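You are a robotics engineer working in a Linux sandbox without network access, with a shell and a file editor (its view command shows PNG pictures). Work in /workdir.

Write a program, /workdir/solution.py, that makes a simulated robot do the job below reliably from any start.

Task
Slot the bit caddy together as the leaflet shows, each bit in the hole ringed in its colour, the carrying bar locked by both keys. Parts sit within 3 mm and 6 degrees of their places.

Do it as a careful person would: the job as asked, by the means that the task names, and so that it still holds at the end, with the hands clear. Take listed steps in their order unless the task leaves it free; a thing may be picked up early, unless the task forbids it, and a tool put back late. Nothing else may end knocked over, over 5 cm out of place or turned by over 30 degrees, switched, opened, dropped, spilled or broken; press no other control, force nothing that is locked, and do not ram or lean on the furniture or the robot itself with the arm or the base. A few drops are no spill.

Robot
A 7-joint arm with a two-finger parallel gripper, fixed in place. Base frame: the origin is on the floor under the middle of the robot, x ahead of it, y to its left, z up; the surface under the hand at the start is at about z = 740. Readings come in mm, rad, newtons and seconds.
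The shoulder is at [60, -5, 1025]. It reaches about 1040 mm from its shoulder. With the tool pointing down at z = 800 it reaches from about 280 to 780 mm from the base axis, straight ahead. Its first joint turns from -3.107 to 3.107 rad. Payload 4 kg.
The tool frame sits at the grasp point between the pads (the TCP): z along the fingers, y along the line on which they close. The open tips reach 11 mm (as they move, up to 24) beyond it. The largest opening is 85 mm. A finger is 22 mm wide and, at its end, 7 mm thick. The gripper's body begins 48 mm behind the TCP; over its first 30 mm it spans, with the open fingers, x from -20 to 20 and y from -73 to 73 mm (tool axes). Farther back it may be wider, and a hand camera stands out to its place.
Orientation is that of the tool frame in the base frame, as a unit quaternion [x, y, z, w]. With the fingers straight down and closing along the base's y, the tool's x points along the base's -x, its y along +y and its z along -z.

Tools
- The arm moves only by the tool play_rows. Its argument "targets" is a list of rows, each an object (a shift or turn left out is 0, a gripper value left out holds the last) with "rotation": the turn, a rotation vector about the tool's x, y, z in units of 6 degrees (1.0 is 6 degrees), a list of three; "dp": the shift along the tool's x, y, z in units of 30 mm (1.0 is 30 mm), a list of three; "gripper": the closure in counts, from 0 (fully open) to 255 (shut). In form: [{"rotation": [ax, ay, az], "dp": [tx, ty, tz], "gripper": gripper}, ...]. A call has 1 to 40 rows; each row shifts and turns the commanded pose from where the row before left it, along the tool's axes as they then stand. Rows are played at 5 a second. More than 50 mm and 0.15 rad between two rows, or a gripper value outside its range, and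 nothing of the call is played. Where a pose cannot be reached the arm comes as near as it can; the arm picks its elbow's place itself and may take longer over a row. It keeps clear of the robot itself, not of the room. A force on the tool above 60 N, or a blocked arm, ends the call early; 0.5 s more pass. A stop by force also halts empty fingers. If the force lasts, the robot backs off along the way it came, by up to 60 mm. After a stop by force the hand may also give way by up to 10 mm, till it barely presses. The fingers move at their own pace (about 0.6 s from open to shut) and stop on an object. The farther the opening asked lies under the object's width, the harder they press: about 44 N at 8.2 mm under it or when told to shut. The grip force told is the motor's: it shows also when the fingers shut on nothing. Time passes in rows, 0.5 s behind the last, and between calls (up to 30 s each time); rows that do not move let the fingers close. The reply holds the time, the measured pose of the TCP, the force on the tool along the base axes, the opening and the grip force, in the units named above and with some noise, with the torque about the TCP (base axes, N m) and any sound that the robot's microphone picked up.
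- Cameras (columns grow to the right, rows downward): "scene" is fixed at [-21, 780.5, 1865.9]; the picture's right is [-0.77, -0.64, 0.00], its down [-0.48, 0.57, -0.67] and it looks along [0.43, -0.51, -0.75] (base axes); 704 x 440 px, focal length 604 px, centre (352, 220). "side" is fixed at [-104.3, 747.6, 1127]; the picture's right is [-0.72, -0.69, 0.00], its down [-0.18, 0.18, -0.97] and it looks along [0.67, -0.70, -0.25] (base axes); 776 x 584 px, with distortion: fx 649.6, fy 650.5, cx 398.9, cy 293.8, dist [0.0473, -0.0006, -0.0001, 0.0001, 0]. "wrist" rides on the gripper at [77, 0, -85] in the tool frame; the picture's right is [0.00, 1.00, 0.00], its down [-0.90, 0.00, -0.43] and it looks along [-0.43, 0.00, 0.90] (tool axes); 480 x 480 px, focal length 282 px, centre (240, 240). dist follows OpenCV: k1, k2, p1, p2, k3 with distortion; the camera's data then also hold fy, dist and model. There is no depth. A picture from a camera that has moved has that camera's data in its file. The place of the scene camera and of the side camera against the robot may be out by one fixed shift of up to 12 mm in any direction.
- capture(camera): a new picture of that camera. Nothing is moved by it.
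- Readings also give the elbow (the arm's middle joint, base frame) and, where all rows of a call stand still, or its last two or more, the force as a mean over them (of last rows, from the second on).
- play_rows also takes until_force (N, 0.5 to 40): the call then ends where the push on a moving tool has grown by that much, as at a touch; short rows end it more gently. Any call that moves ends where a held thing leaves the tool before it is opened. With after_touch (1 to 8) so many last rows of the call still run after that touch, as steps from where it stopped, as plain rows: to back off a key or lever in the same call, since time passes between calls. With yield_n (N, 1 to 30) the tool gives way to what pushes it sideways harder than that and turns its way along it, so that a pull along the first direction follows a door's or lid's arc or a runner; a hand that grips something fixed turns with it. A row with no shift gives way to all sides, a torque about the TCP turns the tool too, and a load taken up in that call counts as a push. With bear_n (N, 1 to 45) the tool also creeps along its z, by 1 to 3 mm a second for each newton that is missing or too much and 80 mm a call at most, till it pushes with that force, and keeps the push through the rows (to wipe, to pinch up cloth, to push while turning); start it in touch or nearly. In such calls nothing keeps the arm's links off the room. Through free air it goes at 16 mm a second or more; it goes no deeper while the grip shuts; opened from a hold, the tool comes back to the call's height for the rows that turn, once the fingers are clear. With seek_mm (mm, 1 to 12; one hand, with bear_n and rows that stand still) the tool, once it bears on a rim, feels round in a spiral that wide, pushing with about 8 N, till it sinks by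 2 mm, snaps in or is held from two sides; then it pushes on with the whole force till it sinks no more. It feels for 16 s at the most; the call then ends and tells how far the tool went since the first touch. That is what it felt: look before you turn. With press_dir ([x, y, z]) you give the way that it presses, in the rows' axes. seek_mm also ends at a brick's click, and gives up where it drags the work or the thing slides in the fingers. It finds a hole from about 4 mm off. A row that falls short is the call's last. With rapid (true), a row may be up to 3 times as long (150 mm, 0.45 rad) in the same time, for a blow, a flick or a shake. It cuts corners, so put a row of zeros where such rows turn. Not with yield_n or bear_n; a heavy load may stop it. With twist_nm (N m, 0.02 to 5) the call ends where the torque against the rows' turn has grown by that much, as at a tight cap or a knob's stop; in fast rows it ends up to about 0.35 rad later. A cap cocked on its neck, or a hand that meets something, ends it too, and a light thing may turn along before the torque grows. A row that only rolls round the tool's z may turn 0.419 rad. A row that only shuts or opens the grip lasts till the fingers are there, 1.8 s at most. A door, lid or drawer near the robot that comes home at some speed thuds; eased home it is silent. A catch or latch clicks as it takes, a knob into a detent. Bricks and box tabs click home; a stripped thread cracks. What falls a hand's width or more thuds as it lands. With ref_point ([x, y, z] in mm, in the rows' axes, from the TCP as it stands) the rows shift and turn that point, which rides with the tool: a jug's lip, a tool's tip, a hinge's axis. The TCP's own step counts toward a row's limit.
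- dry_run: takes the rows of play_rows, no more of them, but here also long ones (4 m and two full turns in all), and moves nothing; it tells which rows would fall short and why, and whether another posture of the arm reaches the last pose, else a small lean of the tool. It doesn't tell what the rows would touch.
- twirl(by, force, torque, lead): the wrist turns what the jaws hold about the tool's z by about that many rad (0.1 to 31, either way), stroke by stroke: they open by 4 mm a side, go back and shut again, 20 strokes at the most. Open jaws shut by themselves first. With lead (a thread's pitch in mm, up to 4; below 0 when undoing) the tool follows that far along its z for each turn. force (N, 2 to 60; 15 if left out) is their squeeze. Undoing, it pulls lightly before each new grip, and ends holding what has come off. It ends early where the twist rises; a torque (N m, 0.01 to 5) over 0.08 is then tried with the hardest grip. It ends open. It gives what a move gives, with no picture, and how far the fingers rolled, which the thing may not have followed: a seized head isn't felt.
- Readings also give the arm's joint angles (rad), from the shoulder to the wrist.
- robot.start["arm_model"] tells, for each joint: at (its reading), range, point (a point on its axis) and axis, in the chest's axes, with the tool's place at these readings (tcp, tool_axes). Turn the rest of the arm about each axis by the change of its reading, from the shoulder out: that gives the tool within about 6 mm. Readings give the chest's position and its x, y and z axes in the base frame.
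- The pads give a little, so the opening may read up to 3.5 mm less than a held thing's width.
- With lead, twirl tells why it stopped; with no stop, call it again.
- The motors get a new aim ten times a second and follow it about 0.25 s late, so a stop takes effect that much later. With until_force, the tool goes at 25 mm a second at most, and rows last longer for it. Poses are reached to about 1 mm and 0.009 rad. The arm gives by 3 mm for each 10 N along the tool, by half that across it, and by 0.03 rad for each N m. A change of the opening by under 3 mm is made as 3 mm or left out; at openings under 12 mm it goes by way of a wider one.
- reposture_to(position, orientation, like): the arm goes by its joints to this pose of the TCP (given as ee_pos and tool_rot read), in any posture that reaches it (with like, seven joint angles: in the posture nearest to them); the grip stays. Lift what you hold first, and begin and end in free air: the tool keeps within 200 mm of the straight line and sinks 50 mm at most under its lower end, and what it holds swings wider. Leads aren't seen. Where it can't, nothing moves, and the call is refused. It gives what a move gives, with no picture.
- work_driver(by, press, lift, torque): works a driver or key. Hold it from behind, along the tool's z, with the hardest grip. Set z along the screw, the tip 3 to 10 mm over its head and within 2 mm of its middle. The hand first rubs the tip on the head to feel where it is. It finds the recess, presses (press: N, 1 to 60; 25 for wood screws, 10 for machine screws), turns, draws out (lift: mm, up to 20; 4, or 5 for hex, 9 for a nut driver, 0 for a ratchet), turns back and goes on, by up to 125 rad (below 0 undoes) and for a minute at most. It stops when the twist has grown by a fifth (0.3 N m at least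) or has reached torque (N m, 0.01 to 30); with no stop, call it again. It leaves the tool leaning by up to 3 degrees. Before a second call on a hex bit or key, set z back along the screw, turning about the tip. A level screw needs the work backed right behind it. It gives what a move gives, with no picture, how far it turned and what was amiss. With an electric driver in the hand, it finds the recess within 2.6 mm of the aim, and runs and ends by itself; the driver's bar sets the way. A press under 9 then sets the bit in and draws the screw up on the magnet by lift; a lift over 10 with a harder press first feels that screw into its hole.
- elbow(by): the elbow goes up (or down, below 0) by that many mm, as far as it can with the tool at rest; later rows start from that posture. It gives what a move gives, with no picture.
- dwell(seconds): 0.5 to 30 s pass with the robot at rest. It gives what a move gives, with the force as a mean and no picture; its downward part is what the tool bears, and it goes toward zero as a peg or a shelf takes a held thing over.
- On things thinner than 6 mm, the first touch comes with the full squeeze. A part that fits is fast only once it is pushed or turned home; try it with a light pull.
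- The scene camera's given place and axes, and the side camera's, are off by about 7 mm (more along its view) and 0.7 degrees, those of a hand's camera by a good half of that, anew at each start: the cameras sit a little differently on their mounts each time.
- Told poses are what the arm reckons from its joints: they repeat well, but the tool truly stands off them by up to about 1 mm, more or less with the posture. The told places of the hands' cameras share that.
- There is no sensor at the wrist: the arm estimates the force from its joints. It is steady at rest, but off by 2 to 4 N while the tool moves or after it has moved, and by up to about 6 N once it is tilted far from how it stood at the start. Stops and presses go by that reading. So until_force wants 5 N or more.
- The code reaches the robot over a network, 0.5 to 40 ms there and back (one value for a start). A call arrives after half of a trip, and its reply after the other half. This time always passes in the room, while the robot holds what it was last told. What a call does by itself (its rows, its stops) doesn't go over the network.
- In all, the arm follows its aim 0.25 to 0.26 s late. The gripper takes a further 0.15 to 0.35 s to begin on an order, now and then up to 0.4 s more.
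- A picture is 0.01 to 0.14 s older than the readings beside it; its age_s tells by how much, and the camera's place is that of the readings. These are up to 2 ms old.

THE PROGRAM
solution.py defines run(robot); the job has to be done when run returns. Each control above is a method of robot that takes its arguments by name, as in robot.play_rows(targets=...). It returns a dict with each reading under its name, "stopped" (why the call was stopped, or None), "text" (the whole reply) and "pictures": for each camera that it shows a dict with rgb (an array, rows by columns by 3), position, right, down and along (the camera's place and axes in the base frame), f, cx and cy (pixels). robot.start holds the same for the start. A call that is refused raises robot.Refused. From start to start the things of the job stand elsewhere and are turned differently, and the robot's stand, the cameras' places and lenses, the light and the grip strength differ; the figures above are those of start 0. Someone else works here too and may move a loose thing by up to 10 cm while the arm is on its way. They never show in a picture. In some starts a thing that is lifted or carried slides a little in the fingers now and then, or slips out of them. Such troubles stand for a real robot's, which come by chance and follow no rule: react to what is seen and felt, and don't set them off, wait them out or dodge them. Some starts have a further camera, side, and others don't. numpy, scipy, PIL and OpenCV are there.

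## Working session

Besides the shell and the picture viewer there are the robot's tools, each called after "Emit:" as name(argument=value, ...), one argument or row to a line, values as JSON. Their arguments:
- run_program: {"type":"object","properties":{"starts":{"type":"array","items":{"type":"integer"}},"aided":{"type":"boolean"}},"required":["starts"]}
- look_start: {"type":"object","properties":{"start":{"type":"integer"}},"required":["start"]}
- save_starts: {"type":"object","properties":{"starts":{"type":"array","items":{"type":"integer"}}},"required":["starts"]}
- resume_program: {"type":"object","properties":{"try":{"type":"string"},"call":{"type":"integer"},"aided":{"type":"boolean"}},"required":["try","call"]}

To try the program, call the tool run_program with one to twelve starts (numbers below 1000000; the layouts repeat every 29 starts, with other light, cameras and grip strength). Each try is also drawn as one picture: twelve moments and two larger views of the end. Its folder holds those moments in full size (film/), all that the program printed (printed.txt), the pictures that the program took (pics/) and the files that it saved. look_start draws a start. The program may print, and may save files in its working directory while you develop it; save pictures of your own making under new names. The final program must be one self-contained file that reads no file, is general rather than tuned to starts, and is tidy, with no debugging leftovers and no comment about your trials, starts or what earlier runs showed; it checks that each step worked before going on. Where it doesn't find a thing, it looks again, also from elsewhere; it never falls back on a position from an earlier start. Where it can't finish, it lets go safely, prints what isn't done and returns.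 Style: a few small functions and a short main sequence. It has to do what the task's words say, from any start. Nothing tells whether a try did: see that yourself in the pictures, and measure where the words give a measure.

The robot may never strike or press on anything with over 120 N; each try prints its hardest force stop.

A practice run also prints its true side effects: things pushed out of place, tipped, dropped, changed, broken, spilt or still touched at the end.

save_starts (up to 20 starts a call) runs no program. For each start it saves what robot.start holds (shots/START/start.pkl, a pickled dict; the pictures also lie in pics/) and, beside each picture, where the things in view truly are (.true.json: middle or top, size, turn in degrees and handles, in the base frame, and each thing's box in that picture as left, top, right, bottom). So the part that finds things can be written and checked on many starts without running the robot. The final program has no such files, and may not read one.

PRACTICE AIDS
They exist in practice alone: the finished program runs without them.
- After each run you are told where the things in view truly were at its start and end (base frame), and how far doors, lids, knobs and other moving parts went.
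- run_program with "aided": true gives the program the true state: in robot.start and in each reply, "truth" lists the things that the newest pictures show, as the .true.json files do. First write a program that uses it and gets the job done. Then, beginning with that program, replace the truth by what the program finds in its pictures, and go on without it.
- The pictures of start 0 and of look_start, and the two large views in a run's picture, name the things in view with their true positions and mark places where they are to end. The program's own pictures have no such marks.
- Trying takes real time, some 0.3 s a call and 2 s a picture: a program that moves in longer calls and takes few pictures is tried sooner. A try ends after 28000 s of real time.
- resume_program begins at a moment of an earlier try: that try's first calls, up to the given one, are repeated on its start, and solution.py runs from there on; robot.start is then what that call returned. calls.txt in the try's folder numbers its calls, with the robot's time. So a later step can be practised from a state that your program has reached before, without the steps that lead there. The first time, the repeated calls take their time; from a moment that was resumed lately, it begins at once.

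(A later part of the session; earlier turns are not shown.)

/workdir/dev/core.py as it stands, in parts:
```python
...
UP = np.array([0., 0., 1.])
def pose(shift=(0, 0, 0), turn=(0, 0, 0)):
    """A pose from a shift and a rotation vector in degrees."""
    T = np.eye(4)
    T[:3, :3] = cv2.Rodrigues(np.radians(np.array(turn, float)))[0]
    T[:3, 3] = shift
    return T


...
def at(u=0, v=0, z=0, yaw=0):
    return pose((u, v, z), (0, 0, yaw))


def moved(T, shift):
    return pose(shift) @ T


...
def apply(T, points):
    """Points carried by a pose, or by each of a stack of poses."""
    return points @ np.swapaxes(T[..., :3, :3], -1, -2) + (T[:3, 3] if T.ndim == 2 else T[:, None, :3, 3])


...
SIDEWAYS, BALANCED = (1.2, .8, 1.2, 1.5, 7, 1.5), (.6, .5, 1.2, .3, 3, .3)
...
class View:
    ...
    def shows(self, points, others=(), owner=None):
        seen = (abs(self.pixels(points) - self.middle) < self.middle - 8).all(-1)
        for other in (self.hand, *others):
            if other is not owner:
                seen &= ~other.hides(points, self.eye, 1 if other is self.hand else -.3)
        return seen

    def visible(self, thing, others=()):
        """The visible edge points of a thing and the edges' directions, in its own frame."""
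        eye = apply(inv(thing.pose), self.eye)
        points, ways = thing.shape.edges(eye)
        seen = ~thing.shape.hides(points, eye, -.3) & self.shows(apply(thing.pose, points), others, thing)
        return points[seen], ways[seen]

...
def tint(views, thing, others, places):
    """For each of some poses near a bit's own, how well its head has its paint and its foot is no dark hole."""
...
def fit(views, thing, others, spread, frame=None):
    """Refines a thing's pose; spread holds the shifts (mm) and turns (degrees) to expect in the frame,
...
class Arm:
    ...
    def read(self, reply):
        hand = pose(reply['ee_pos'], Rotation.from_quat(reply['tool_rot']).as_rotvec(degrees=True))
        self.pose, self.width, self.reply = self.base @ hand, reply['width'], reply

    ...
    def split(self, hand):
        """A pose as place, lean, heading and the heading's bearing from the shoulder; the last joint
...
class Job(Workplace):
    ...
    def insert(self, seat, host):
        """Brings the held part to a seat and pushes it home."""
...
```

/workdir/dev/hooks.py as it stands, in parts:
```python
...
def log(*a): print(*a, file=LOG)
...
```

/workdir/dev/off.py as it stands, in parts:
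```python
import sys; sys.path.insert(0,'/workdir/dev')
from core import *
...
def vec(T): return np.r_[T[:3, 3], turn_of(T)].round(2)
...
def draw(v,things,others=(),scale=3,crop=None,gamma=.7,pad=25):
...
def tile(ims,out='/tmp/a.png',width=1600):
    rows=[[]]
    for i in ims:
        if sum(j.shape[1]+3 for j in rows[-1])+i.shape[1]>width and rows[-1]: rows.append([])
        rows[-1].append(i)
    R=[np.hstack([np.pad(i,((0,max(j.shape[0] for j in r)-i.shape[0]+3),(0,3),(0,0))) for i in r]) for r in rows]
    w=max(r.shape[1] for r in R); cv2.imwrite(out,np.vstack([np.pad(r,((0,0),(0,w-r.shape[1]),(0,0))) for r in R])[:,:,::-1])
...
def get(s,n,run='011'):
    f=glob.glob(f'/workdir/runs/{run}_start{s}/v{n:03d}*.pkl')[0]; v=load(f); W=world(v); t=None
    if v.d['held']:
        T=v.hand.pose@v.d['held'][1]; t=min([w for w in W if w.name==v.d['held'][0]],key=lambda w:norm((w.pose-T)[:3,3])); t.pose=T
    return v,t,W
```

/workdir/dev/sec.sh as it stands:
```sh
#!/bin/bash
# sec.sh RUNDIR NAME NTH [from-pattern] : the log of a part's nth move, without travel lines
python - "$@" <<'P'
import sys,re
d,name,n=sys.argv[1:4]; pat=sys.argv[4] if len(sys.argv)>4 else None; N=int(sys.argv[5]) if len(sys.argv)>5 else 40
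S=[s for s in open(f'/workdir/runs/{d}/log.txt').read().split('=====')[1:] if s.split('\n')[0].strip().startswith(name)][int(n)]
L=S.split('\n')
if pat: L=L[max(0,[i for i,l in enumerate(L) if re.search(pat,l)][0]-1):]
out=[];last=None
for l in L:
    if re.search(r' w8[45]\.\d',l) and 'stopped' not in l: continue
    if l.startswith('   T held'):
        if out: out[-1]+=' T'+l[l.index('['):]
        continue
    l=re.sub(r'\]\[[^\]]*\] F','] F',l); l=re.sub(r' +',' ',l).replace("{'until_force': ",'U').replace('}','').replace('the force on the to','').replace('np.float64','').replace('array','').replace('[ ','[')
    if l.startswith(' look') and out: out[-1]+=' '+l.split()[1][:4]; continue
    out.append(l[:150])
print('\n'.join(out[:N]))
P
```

View /tmp/a.png

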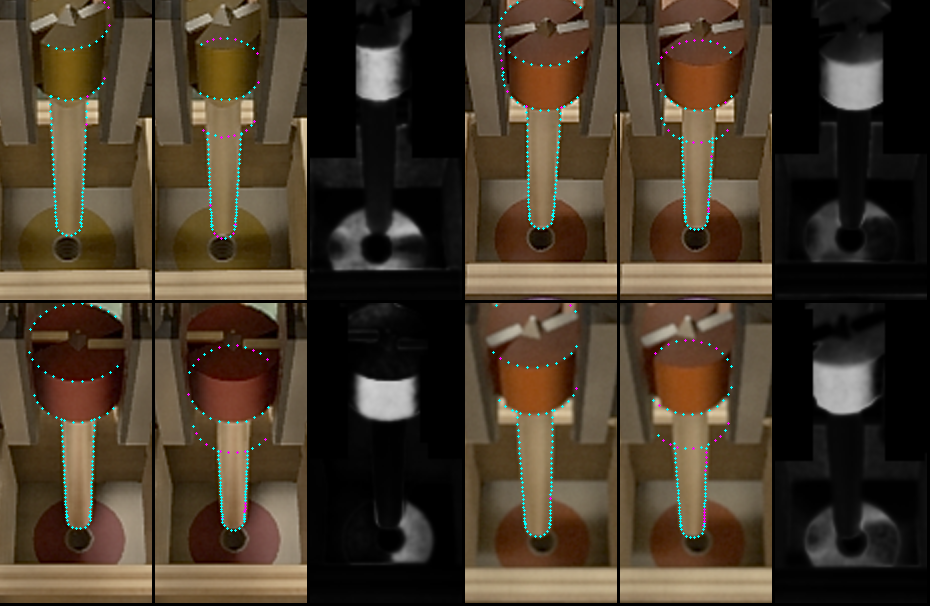

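```bash
cd /workdir && f() { dev/sec.sh "$@" | grep -E "plan|measured|respot|spot|TROUBLE|T NEW|sits|left|pecks|in hand|stopped in row.*(held|block)"| cut -c1-140; echo; }; f 016_start290 blue 0 "" 99; f 016_start290 blue 1;  f 016_start290 blue 2; f 016_start291 black 0;  f 016_start291 yellow 0; f 016_start298 tenon 0; grep -m3 "spot tenon" runs/016_start298/log.txt
```

```text
 plan 10.6 w 8 [-20.26 0. 57.43] [0.97 0. -0.26] src [124. -183. 6. -15. -4. 42. -13.] dst [-25. -402. 33. 0. -75. 0. -38.] 24 v018 v019 v02
 respot 0.8218114094415112
 measured blue 0.87 0.88 [89.81 -225.33 -20.19] [0.7 0.7 0.13]
 plan 10.3 w 8 [-20.26 0. 57.43] [0.97 0. -0.26] src [125. -183. 7. -15. -4. 42. -13.] dst [-25. -402. 33. 0. -75. 0. -38.] 24
 measured blue 0.86 0.89 [89.78 -225.39 -20.33] [0.7 0.7 0.13]
 in hand 0.76 [-7.01 0.76 -26.5 0.61 14.91 -0.23] None
 pecks 1 [0. -0. 0.]
 left -2.6
 T NEW blue boring bit [14. -403. 9.] 95.0 83
 sits 0.55 [0.56 -3.42 15.87 0.68 0.25 0. ]
 spot blue 0.63 (([-29.77, -404.31, 3.07]), ([0.99, 0.03, 0.13]), (3.19))

 plan 8.4 w 8 [-20.26 0. 57.43] [0.97 0. -0.26] src [25. -404. 30. 2. 8. 2. -35.] dst [-25. -402. 33. 0. -75. 0. -38.] 24 v028 v029 v030
 respot 0.5430923643830226
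 measured blue 0.57 0.56 [-29.5 -403.11 1.49] [0.99 0.01 0.15]
 plan 8.2 w 8 [-17.85 0. 56.78] [0.97 0. -0.26] src [24. -402. 27. -1. 7. 1. -35.] dst [-23. -402. 32. 0. -75. 0. -38.] 24
 measured blue 0.55 0.25 [-29.45 -403.48 0.79] [0.99 0.02 0.16]
TROUBLE the blue is not where it was
 spot blue 0.62 (([-28.65, -401.74, -1.25]), ([0.98, 0. , 0.18]), (-0.25))

 plan 8.5 w 8 [-20.26 0. 57.43] [0.97 0. -0.26] src [24. -402. 29. -0. 5. -0. -35.] dst [-25. -402. 33. 0. -75. 0. -38.] 24 v036 v037 v038
 respot 0.5698977584849719
 measured blue 0.64 0.66 [-29.42 -402.98 1.15] [0.99 0.01 0.15]
 plan 8.3 w 8 [-20.26 0. 57.43] [0.97 0. -0.26] src [24. -402. 30. -0. 6. 1. -35.] dst [-25. -402. 33. 0. -75. 0. -38.] 24
 measured blue 0.56 0.25 [-29.44 -403.45 1.07] [0.99 0.02 0.15]
TROUBLE the blue is not where it was
 spot blue 0.63 (([-28.49, -400.38, -1.48]), ([0.98, -0.02, 0.18]), (-1.07))

 plan 6.1 w 8 [-17.85 0. 56.78] [0.97 0. -0.26] src [119. -294. 8. -10. -2. 49. -30.] dst [-25. -404. 33. 0. -75. 0. -45.] 24 v022 v023 v024
 respot 0.7649694382019778
 measured black 0.85 0.71 [87.15 -336.52 -22.26] [0.63 0.75 0.18]
 plan 7.0 w 8 [-17.85 0. 56.78] [0.97 0. -0.26] src [119. -295. 5. -9. -3. 48. -30.] dst [-25. -404. 33. 0. -75. 0. -45.] 24
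 measured black 0.67 0.3 [87.1 -336.73 -22.44] [0.63 0.75 0.18]
TROUBLE the black is not where it was
 spot black 0.74 (([87.88, -336.35, -20.22]), ([0.63, 0.75, 0.19]), (-2.68))

 plan 1.2 w 15.0 [0. 0. 86.47] [0. 0. -1.] src [-7. -342. 62. 0. -0. -45. -40.] dst [-28. 28. 66. 0. -0. 0. -4.] 20
 measured yellow 0.75 0.77 [-4.11 -342.05 -21.74] [-0.02 0.01 1. ]
 plan 1.2 w 15.0 [0. 0. 86.47] [0. 0. -1.] src [-6. -341. 65. -1. -1. -30. -40.] dst [-28. 28. 66. 0. -0. 0. -4.] 20
 measured yellow 0.6 0.32 [-4.04 -342.56 -22.2 ] [-0.02 0.02 1. ]
TROUBLE the yellow is not where it was
 spot yellow 1.03 (([-6.8 , -341.53, -24.2 ]), ([0., 0., 1.]), (0.0))

 plan 1.1 w 9 [-4.25 0. 54.03] [0.17 0. -0.98] src [133. 4. 30. -10. 0. -90. -1.] dst [0. 4. 34. -10. 0. -90. -1.] 20
 measured tenoned rail 0.88 0.88 [132.87 -0.23 -23.79] [0. -0. 1.]
 plan 1.1 w 9 [-4.25 0. 54.03] [0.17 0. -0.98] src [133. 4. 30. -10. 0. -90. -1.] dst [0. 4. 34. -10. 0. -90. -1.] 20
 measured tenoned rail 0.74 0.25 [132.79 -0.24 -23.69] [0. -0. 1.]
TROUBLE the tenoned rail is not where it was
 spot tenoned rail 0.92 (([133.04, -0.9 , -24.43]), ([0., 0., 1.]), (90.01))

  spot tenoned rail 0.78 (array([133.03,  -0.32, -24.47]), array([0., 0., 1.]), np.float64(89.83))
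  spot tenoned rail 0.92 (array([133.04,  -0.9 , -24.43]), array([0., 0., 1.]), np.float64(90.01))
```

```bash
cd /workdir/dev && cat > /tmp/g.py <<'E'
import sys; sys.path.insert(0,'/workdir/dev')
from off import *
import core,re
ims=[]
def nview(s,name,k,pat):
    L=open(f'/workdir/runs/016_start{s}/log.txt').read().split('===== '+name)[k+1]
    return int(re.findall(r'look v(\d+)',L[:L.index(pat)])[-1])
v,t,W=get(290,nview(290,'blue',0,'in hand'),'016'); start=t.pose; hand=v.hand.pose
frame = at(*apply(hand, 15 * UP), np.degrees(np.arctan2(-hand[0, 1], hand[1, 1])))
ims.append(draw(v,[t],W,scale=1,pad=50)); out=[]
for d in range(0,29,4):
    t.pose=moved(start,-d*UP); sup=fit([v],t,W,SIDEWAYS,frame); ti=tint([v],t,W,t.pose[None])[0]
    out.append(f'{d}:{sup/ti:.2f}*{ti:.2f}({len(v.visible(t,W)[0])},{v.shows(apply(t.pose,t.shape.head),W,t).sum()})')
    if d in (0,24): ims.append(draw(v,[t],W,scale=1,pad=50))
print(*out)
for s,name,k in ((298,'tenoned rail',0),(291,'black',0),(291,'yellow',0),(290,'blue',1)):
    v,_,W=get(s,nview(s,name,k,'TROUBLE'),'016'); t=[w for w in W if w.name==name][0]
    ims.append(draw(v,[t],W,scale=1 if s==298 else 2,pad=15)); p=t.pose
    a=fit([v],t,W,np.zeros(6)); ti=tint([v],t,W,t.pose[None])[0]; b=fit([v],t,W,(.5,.5,.4,.4,.4,.4)); print(s,name,round(a/ti,2),round(b/ti,2),round(ti,2),vec(t.pose@inv(p))[3:],(t.pose-p)[:3,3].round(2),v.d['pic'].get('age_s'))
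tile(ims,width=1100)
E
rm -f /tmp/a.png; OMP_NUM_THREADS=1 python /tmp/g.py
```

```text
0:0.79*1.00(80,12) 4:0.84*1.00(80,12) 8:0.67*1.00(81,12) 12:0.69*1.00(68,12) 16:0.54*1.00(65,10) 20:0.69*1.00(64,8) 24:0.82*0.94(39,4) 28:0.83*1.00(30,4)
298 tenoned rail 0.79 0.93 1.0 [-0.29  0.28  0.  ] [-0.58 -0.15 -0.23] 0.077
291 black 0.36 0.87 0.9 [ 0.19 -0.19  0.12] [ 0.05 -1.91  1.27] 0.116
291 yellow 0.37 0.89 1.0 [ 0.15 -0.08  0.  ] [-1.18 -1.06  0.05] 0.114
290 blue 0.3 0.49 0.6 [-0.13 -0.06  0.86] [-0.27 -0.78  0.13] 0.036
```

View /tmp/a.png

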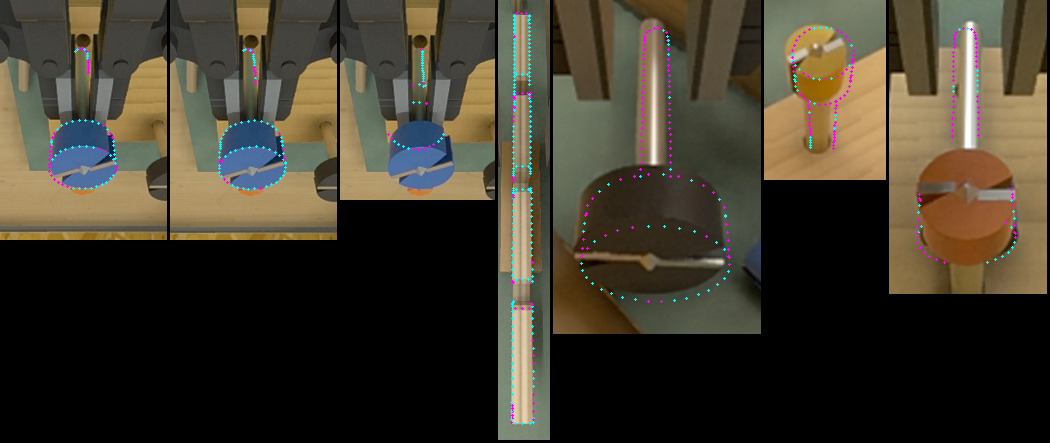

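```bash
cd /workdir && g() { n=$(grep -n "TROUBLE $2" runs/$1/log.txt | sed -n "$3p" | cut -d: -f1); sed -n "$((n-$4)),$((n+${5:-0}))p" runs/$1/log.txt | grep -v "look v" | sed 's/  */ /g' | cut -c1-230; echo; }; g 016_start290 "the arm" 1 6 6; g 016_start290 "the arm" 2 6 22; g 016_start296 "the arm" 1 6 5
```

```text
 302.0 n11 [ -31.3 -446.5 18.7] e[ 0.2 -0.2 -0.1][-0. -0.2 0.2] F[ 0. -0. 2.] w21.2 {'until_force': 8} 
 303.3 n2 [ -31.7 -446.7 18.9] e[-0.2 -0.4 0.1][-0.1 -0.1 0.2] F[-2. -1. 4.] w14.0 
 304.6 n4 [ -31.3 -445.9 51.1] e[0.2 0.4 0.3][-0. -0.2 0.2] F[ 1. -0. -1.] w14.0 
 T held green boring bit [ -4.9 -36.7 32. ] 85
 306.9 n16 [ -68.5 -425.5 81.5] e[ 18.6 -10.2 41.7][ 3. -0.6 -24. ] F[2. 0. 2.] w0.0 q[-1.1 1. -0.8 1.2 0.7 1.3 -0.7] stopped in row 10: the held thing left the tool; the commanded pose is now the measured one 
 T held green boring bit [-23.6 -62.8 58.6] 154
TROUBLE the arm was stopped on its way
 308.0 n2 [ -68.2 -425.4 81.6] e[0.4 0.2 0.8][-0.2 -0.2 -0.7] F[2. 1. 2.] w8.0 
 T NEW green boring bit [ -51. -329. -16.] 169.0 84
 309.2 n3 [ -65.8 -424.5 127. ] e[0.1 0.9 1.3][-0.2 -0.2 -0.7] F[-1. -0. 2.] w8.0 
 309.9 n1 [ -66.6 -425. 161.8] e[-0.7 0.4 1. ][-0.2 -0.2 -0.7] F[0. 1. 2.] w8.0 
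 311.6 n2 [ -66.3 -425.1 161.3] e[-0.4 0.3 0.5][-0.2 -0.2 -0.7] F[1. 1. 3.] w85.2 
 314.8 n13 [ -99.9 -498.7 161.9] e[-1.3 0.9 1.1][-0.2 -0.3 -0.6] F[ 0. -1. 1.] w85.2 q[-1.6 1. -1.2 1.4 0.7 1. 0.5] 

 504.6 n3 [ 0.7 112.1 241.2] e[ 0.8 0.1 -8.8][-0.1 0.2 0.4] F[-0. 0. 0.] w8.8 
 T held gable end [ 5. -0. 80.8] 1
 509.7 n13 [ -0.1 112.4 153. ] e[-0. 0.4 8.3][-0. -0.1 0.2] F[-5. -3. 18.] w8.8 q[ 0.3 0.6 0. 1.5 -0. 1.1 -0.3] 
 T held gable end [ 4.5 -0.6 79.6] 2
 510.8 n3 [ 0.2 111.8 241.2] e[ 0.3 -0.2 -8.8][-0. 0.3 0.2] F[ 1. -0. -0.] w8.8 
 T held gable end [ 4.7 -0.2 79.8] 1
TROUBLE the arm was stopped on its way
 516.9 n19 [-54.8 368.9 134.4] e[-0.3 -0.8 -0.6][-0.1 0. 0. ] F[ 0. -0. 1.] w8.8 q[ 0.7 0.8 -0. 1.1 0. 1.2 -0.8] 
 T held gable end [ 4.4 -1.3 80. ] 1
 T held gable end [ 4.4 -1.3 80. ] 1
 host 0.0 [0. 0. 0.]
 in hand 0.7 [ -0.55 -0.13 -28.62 -0. 0.24 0.1 ] None
 518.9 n3 [-55. 369. 160.3] e[-0.5 -0.5 -0.7][-0.1 0. 0. ] F[ 0. -1. -2.] w8.8 
 T held gable end [ 4.6 -1.2 79.9] 1
 522.4 n15 [-54.9 368.9 131.4] e[-0.4 -0.6 -0.2][-0.1 0.1 0. ] F[0. 1. 0.] w8.8 {'until_force': 12} 
 T held gable end [ 4.7 -0.3 80. ] 1
 pecks 1 [ 0. -0. 0.]
 523.5 n3 [-53.9 369.3 130. ] e[ 0.6 -0.2 7.4][0. 0.2 0. ] F[ 0. 0. 10.] w8.8 {'until_force': 12} 
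 T held gable end [ 3.9 -0.7 79.6] 1
 left 3.4
 525.3 n2 [-53.8 369.4 130.1] e[ 0.7 -0.1 7.5][-0.1 0.1 0. ] F[-0. 1. 0.] w20.4 
 T NEW gable end [-49. 370. 50.] 0.0 0
 526.6 n4 [-55. 368.8 167.6] e[-0.4 -0.7 -0. ][-0.1 0.1 0. ] F[-1. -0. 3.] w20.4 
 sits 0.91 [ 5.36 -1.86 -0.58 -0.48 -0.37 0.56]
 527.6 n1 [-55. 368.8 167.2] e[-0.4 -0.7 -0.4][-0.1 0.1 0. ] F[-1. -0. 3.] w20.4 
 529.3 n2 [-55. 368.7 167.2] e[-0.4 -0.8 -0.4][-0.1 0.1 0. ] F[-1. -0. 3.] w84.8 
 531.5 n8 [-133.9 307.9 160.3] e[-0.4 -0.4 -0.5][ 0. 0. -0.1] F[ 0. -1. 1.] w84.8 

===== green
 plan 12.1 w 8 [-22.67 0. 56.01] [ 0.97 0. -0.26] src [ -91. -475. -0. 29. -5. -53. -47.] dst [ -28. -403. 32. 0. -75. 0. -38.] 24
 104.0 n17 [-134.6 -517.4 190.1] e[ -4.6 12.8 139.7][-3.5 -4.7 4.1] F[0. 1. 1.] w84.7 q[-1.1 1.2 -0.4 0.2 0. 2.1 0.1] ['out of reach, approached as far as the arm can: row 12 (row 12: joint 6 at its end (1 is at the shoulder); sho
 104.9 n2 [-144.4 -499.2 238.7] e[ 0.3 -1.3 -11.3][-1. -0.6 0.3] F[-0. -1. 0.] w84.7 ['out of reach, approached as far as the arm can: row 2 (row 2: joint 6 at its end (1 is at the shoulder); short by 11.0 mm and 0.017 rad)']
 109.5 n16 [ -99.1 -428.6 328.4] e[ 31. 101.7 278. ][-13.4 -1.8 8.5] F[-0. 1. 1.] w84.7 q[-1. 0.8 -0.4 0.4 0. 2. -0. ] ['out of reach, approached as far as the arm can: row 6 (row 6: joint 6 at its end (1 is at the shoulder); shor
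 110.2 n1 [ -99.2 -428.3 328.8] e[-0.6 0.7 -1.2][-0.3 -0.4 -0.2] F[-0. 1. 0.] w84.7 
TROUBLE the arm was stopped on its way
 113.3 n2 [ -50. -300.2 329.9] e[ 0. -0.2 -0.1][-0.1 -0.1 -0.2] F[ 0. 1. -1.] w84.7 
 114.4 n3 [ -50.4 -300. 374.2] e[-0.4 0. -0.8][-0.1 -0.1 -0.2] F[ 0. 2. -0.] w84.7 
 118.0 n15 [-143.6 -532.8 161.1] e[ 0.3 -0.5 0.3][-0.1 -0.1 0. ] F[-1. 2. 1.] w84.7 q[-1.3 0.7 -0.2 1.4 -0.4 1. 1.3] 
 119.9 n7 [-143.6 -411.7 160.5] e[ 0.3 0.6 -0.3][-0.1 0. 0. ] F[-1. 2. 0.] w84.7 
```

```bash
cd /workdir && dev/sec.sh 016_start299 tenon 0 "w[89]\.[0-9] " 16; echo; dev/sec.sh 016_start299 tenon 0 "TROUBLE" 1 ;  dev/sec.sh 016_start299 tenon 0 | grep -E "host|in hand"; echo;  dev/sec.sh 016_start301 gable 0 "w[89]\.[0-9] " 16;  dev/sec.sh 016_start301 gable 0 "" 200| grep -E "host|in hand"; grep -c . runs/016_start301/log.txt
```

```text
 438.9 n11 [132.6 5.4 28.2] e[0.3 -0. -0.4] F[-2. 1. 2.] w20.4 U8 
 440.2 n2 [132.6 5.4 28.4] e[0.3 -0. -0.2] F[-1. 1. 2.] w8.8 
 441.5 n4 [132.7 5. 60.9] e[0.4 -0.4 0.3] F[-1. 0. -1.] w8.8  T[-6.6  0.7 50.9] 1
 445.5 n16 [-1.4 3.2 79.5] e[0.5 -0.7 5.7] F[-2. 1. 14.] w8.8 q[0.7 1.1 1.4 1.6 -1. 1.3 -0.4]  T[-7.1  0.3 49.4] 0
 447.4 n7 [1.8 4.3 79.6] e[1.8 -0. 5.8] F[-0. 0. 14.] w9.2 U20  T[-6.9  0.2 49.5] 0 v062 T[-6.9  0.2 49.5] 0
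 host 1.0 [-0.35 1.05 -0.85]
 in hand 0.8 [0.8 -0.03 -29.16 -0.02 -0.09 0.16] None
 449.5 n4 [0.4 5.6 103.9] e[0.5 0.2 -2. ] F[-1. 1. -2.] w8.8  T[-6.8  0.2 49.9] 0
 453.4 n18 [0.3 5. 79.3] e[0.4 -0.4 9.2] F[-1. 0. 3.] w8.8 U12 stopped in row 17:   T[-6.2  0.1 49.4] 0 v063 T[-6.2  0.1 49.4] 0
 host 1.0 [-0.52 0.86 -0.72]
 in hand 0.92 [0.33 0.1 0.92 -0.03 -0.15 0.12] -0.7154875629263913
 454.4 n1 [-0.2 5.3 82.7] e[0.2 -0.1 -0.5] F[0. -3. 1.] w8.8  T[-6.2 -0.4 49.8] 0
 456.6 n7 [0.4 4.4 79.2] e[0.8 -1. 9. ] F[-0. -2. 1.] w8.8 U12 stopped in row 7: o  T[-6.9  0.3 50.2] 1
 457.3 n1 [-0.5 5. 82.9] e[-0.1 -0.4 -0.3] F[-0. -3. -2.] w8.8  T[-6.5  0.4 49.9] 1
 459.2 n7 [-0.1 4.6 79.3] e[0.3 -0.8 9.1] F[0. -1. 2.] w8.8 U12 stopped in row 7: o  T[-6.7  0.8 50.3] 1
 460.0 n1 [0.1 4.9 82.1] e[0.5 -0.5 -1.1] F[-2. -1. -2.] w8.8  T[-6.6  0.9 50.1] 1

TROUBLE the tenoned rail does not go in
 host 1.0 [-0.35 1.05 -0.85]
 in hand 0.8 [0.8 -0.03 -29.16 -0.02 -0.09 0.16] None
 host 1.0 [-0.52 0.86 -0.72]
 in hand 0.92 [0.33 0.1 0.92 -0.03 -0.15 0.12] -0.7154875629263913
 host 1.0 [-0.34 1.07 -0.61]
 in hand 0.89 [0.5 -0.08 1.38 0.01 -0.48 0.08] -0.6069189270275857

 296.5 n11 [-59.9 369.9 101.2] e[-0.1 -0.1 -0.2] F[-1. 1. 0.] w20.5 U8 
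 297.9 n2 [-60. 370. 101.1] e[-0.2 0. -0.3] F[-0. 1. 0.] w8.8 
 299.2 n4 [-60.1 370.3 133.7] e[-0.3 0.3 0.3] F[1. 2. -2.] w8.8  T[-3.9  0.1 51.3] 0
 304.2 n22 [-2.7 -112.9 146.4] e[1.9 -0.9 0.7] F[-0. 0. -1.] w8.8 q[-0.4 0.5 -0.2 1.7 0. 0.8 0.2]  T[-4.  -0.1 51. ] 0 v044 T[-4.  -0.1 51. ] 0
 host 1.0 [-0.2 -0.08 0.29]
 in hand 0.88 [0.15 0.46 0.34 -0.09 -0.08 0.11] None
 305.2 n1 [-3.6 -111.9 145.9] e[1.2 -0.3 -0.8] F[1. 0. -2.] w8.8  T[-4.  -0.1 50.5] 0
 308.6 n16 [-2.9 -111.9 129.3] e[1.9 -0.3 13.3] F[2. 2. 0.] w8.8 U12 stopped in row 14:   T[-7.1 -0.1 56.4] 3 v045 T[-7.1 -0.1 56.4] 3
 host 1.0 [0.25 0.05 0.25]
 in hand 0.83 [1. -0.07 -3.38 -0.06 -0.02 0.17] 0.24790582882780043
 310.2 n1 [-3.8 -111.7 131.9] e[0.5 -0.1 -0.4] F[0. -0. -2.] w8.8  T[-7.   0.1 56. ] 3
 312.2 n9 [-2.6 -112.2 128.5] e[1.7 -0.6 12.6] F[1. 1. 0.] w8.8 U12 stopped in row 7: o  T[-8.7 -0.4 56.4] 5
 313.1 n1 [-3.5 -112.4 131.4] e[0.8 -0.8 -0.1] F[-1. 0. -2.] w8.8  T[-8.3 -0.1 56.3] 6
 315.1 n8 [-1.9 -112.1 127.7] e[2.4 -0.5 11.8] F[1. 1. 0.] w8.8 U12 stopped in row 7: o  T[-10.3  -0.1  55.2] 8
 315.8 n1 [-4.4 -111.8 130.9] e[-0.1 -0.2 0.2] F[0. 1. -2.] w8.8  T[-10.5  -0.1  55.4] 8
 317.8 n8 [-0.8 -111.6 126.7] e[3.5 -0. 10.8] F[-1. 1. 1.] w8.8 U12 stopped in row 8: o  T[-11.3   0.1  55.1] 10
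 host 1.0 [-0.2 -0.08 0.29]
 in hand 0.88 [0.15 0.46 0.34 -0.09 -0.08 0.11] None
 host 1.0 [0.25 0.05 0.25]
 in hand 0.83 [1. -0.07 -3.38 -0.06 -0.02 0.17] 0.24790582882780043
 host 1.0 [0.16 -0.1 0.32]
 in hand 0.65 [0. -0. 0. -0. 0. -0.] 0.32231176772627634
 host 1.0 [0.03 0.13 0.12]
 in hand 0.65 [0. 0. -0. -0. 0. -0.] 0.1240260306717289
 host 1.0 [0.16 0.06 0.22]
 in hand 0.65 [0. -0. 0. 0. -0. 0.] 0.21888255852602967
 host 0.0 [0. 0. 0.]
 in hand 0.65 [0. 0. 0. 0. -0. 0.] None
 host 0.0 [0. 0. 0.]
 in hand 0.65 [0. 0. -0. -0. -0. -0.] -9.569369501349584
 host 0.0 [0. 0. 0.]
 in hand 0.65 [0. -0. 0. 0. -0. 0.] -9.569369501349584
 host 0.0 [0. 0. 0.]
 in hand 0.65 [0. -0. -0. -0. -0. 0.] -9.569369501349584
 host 0.0 [0. 0. 0.]
 in hand 0.65 [0. 0. 0. -0. -0. 0.] -9.569369501349584
1401
```

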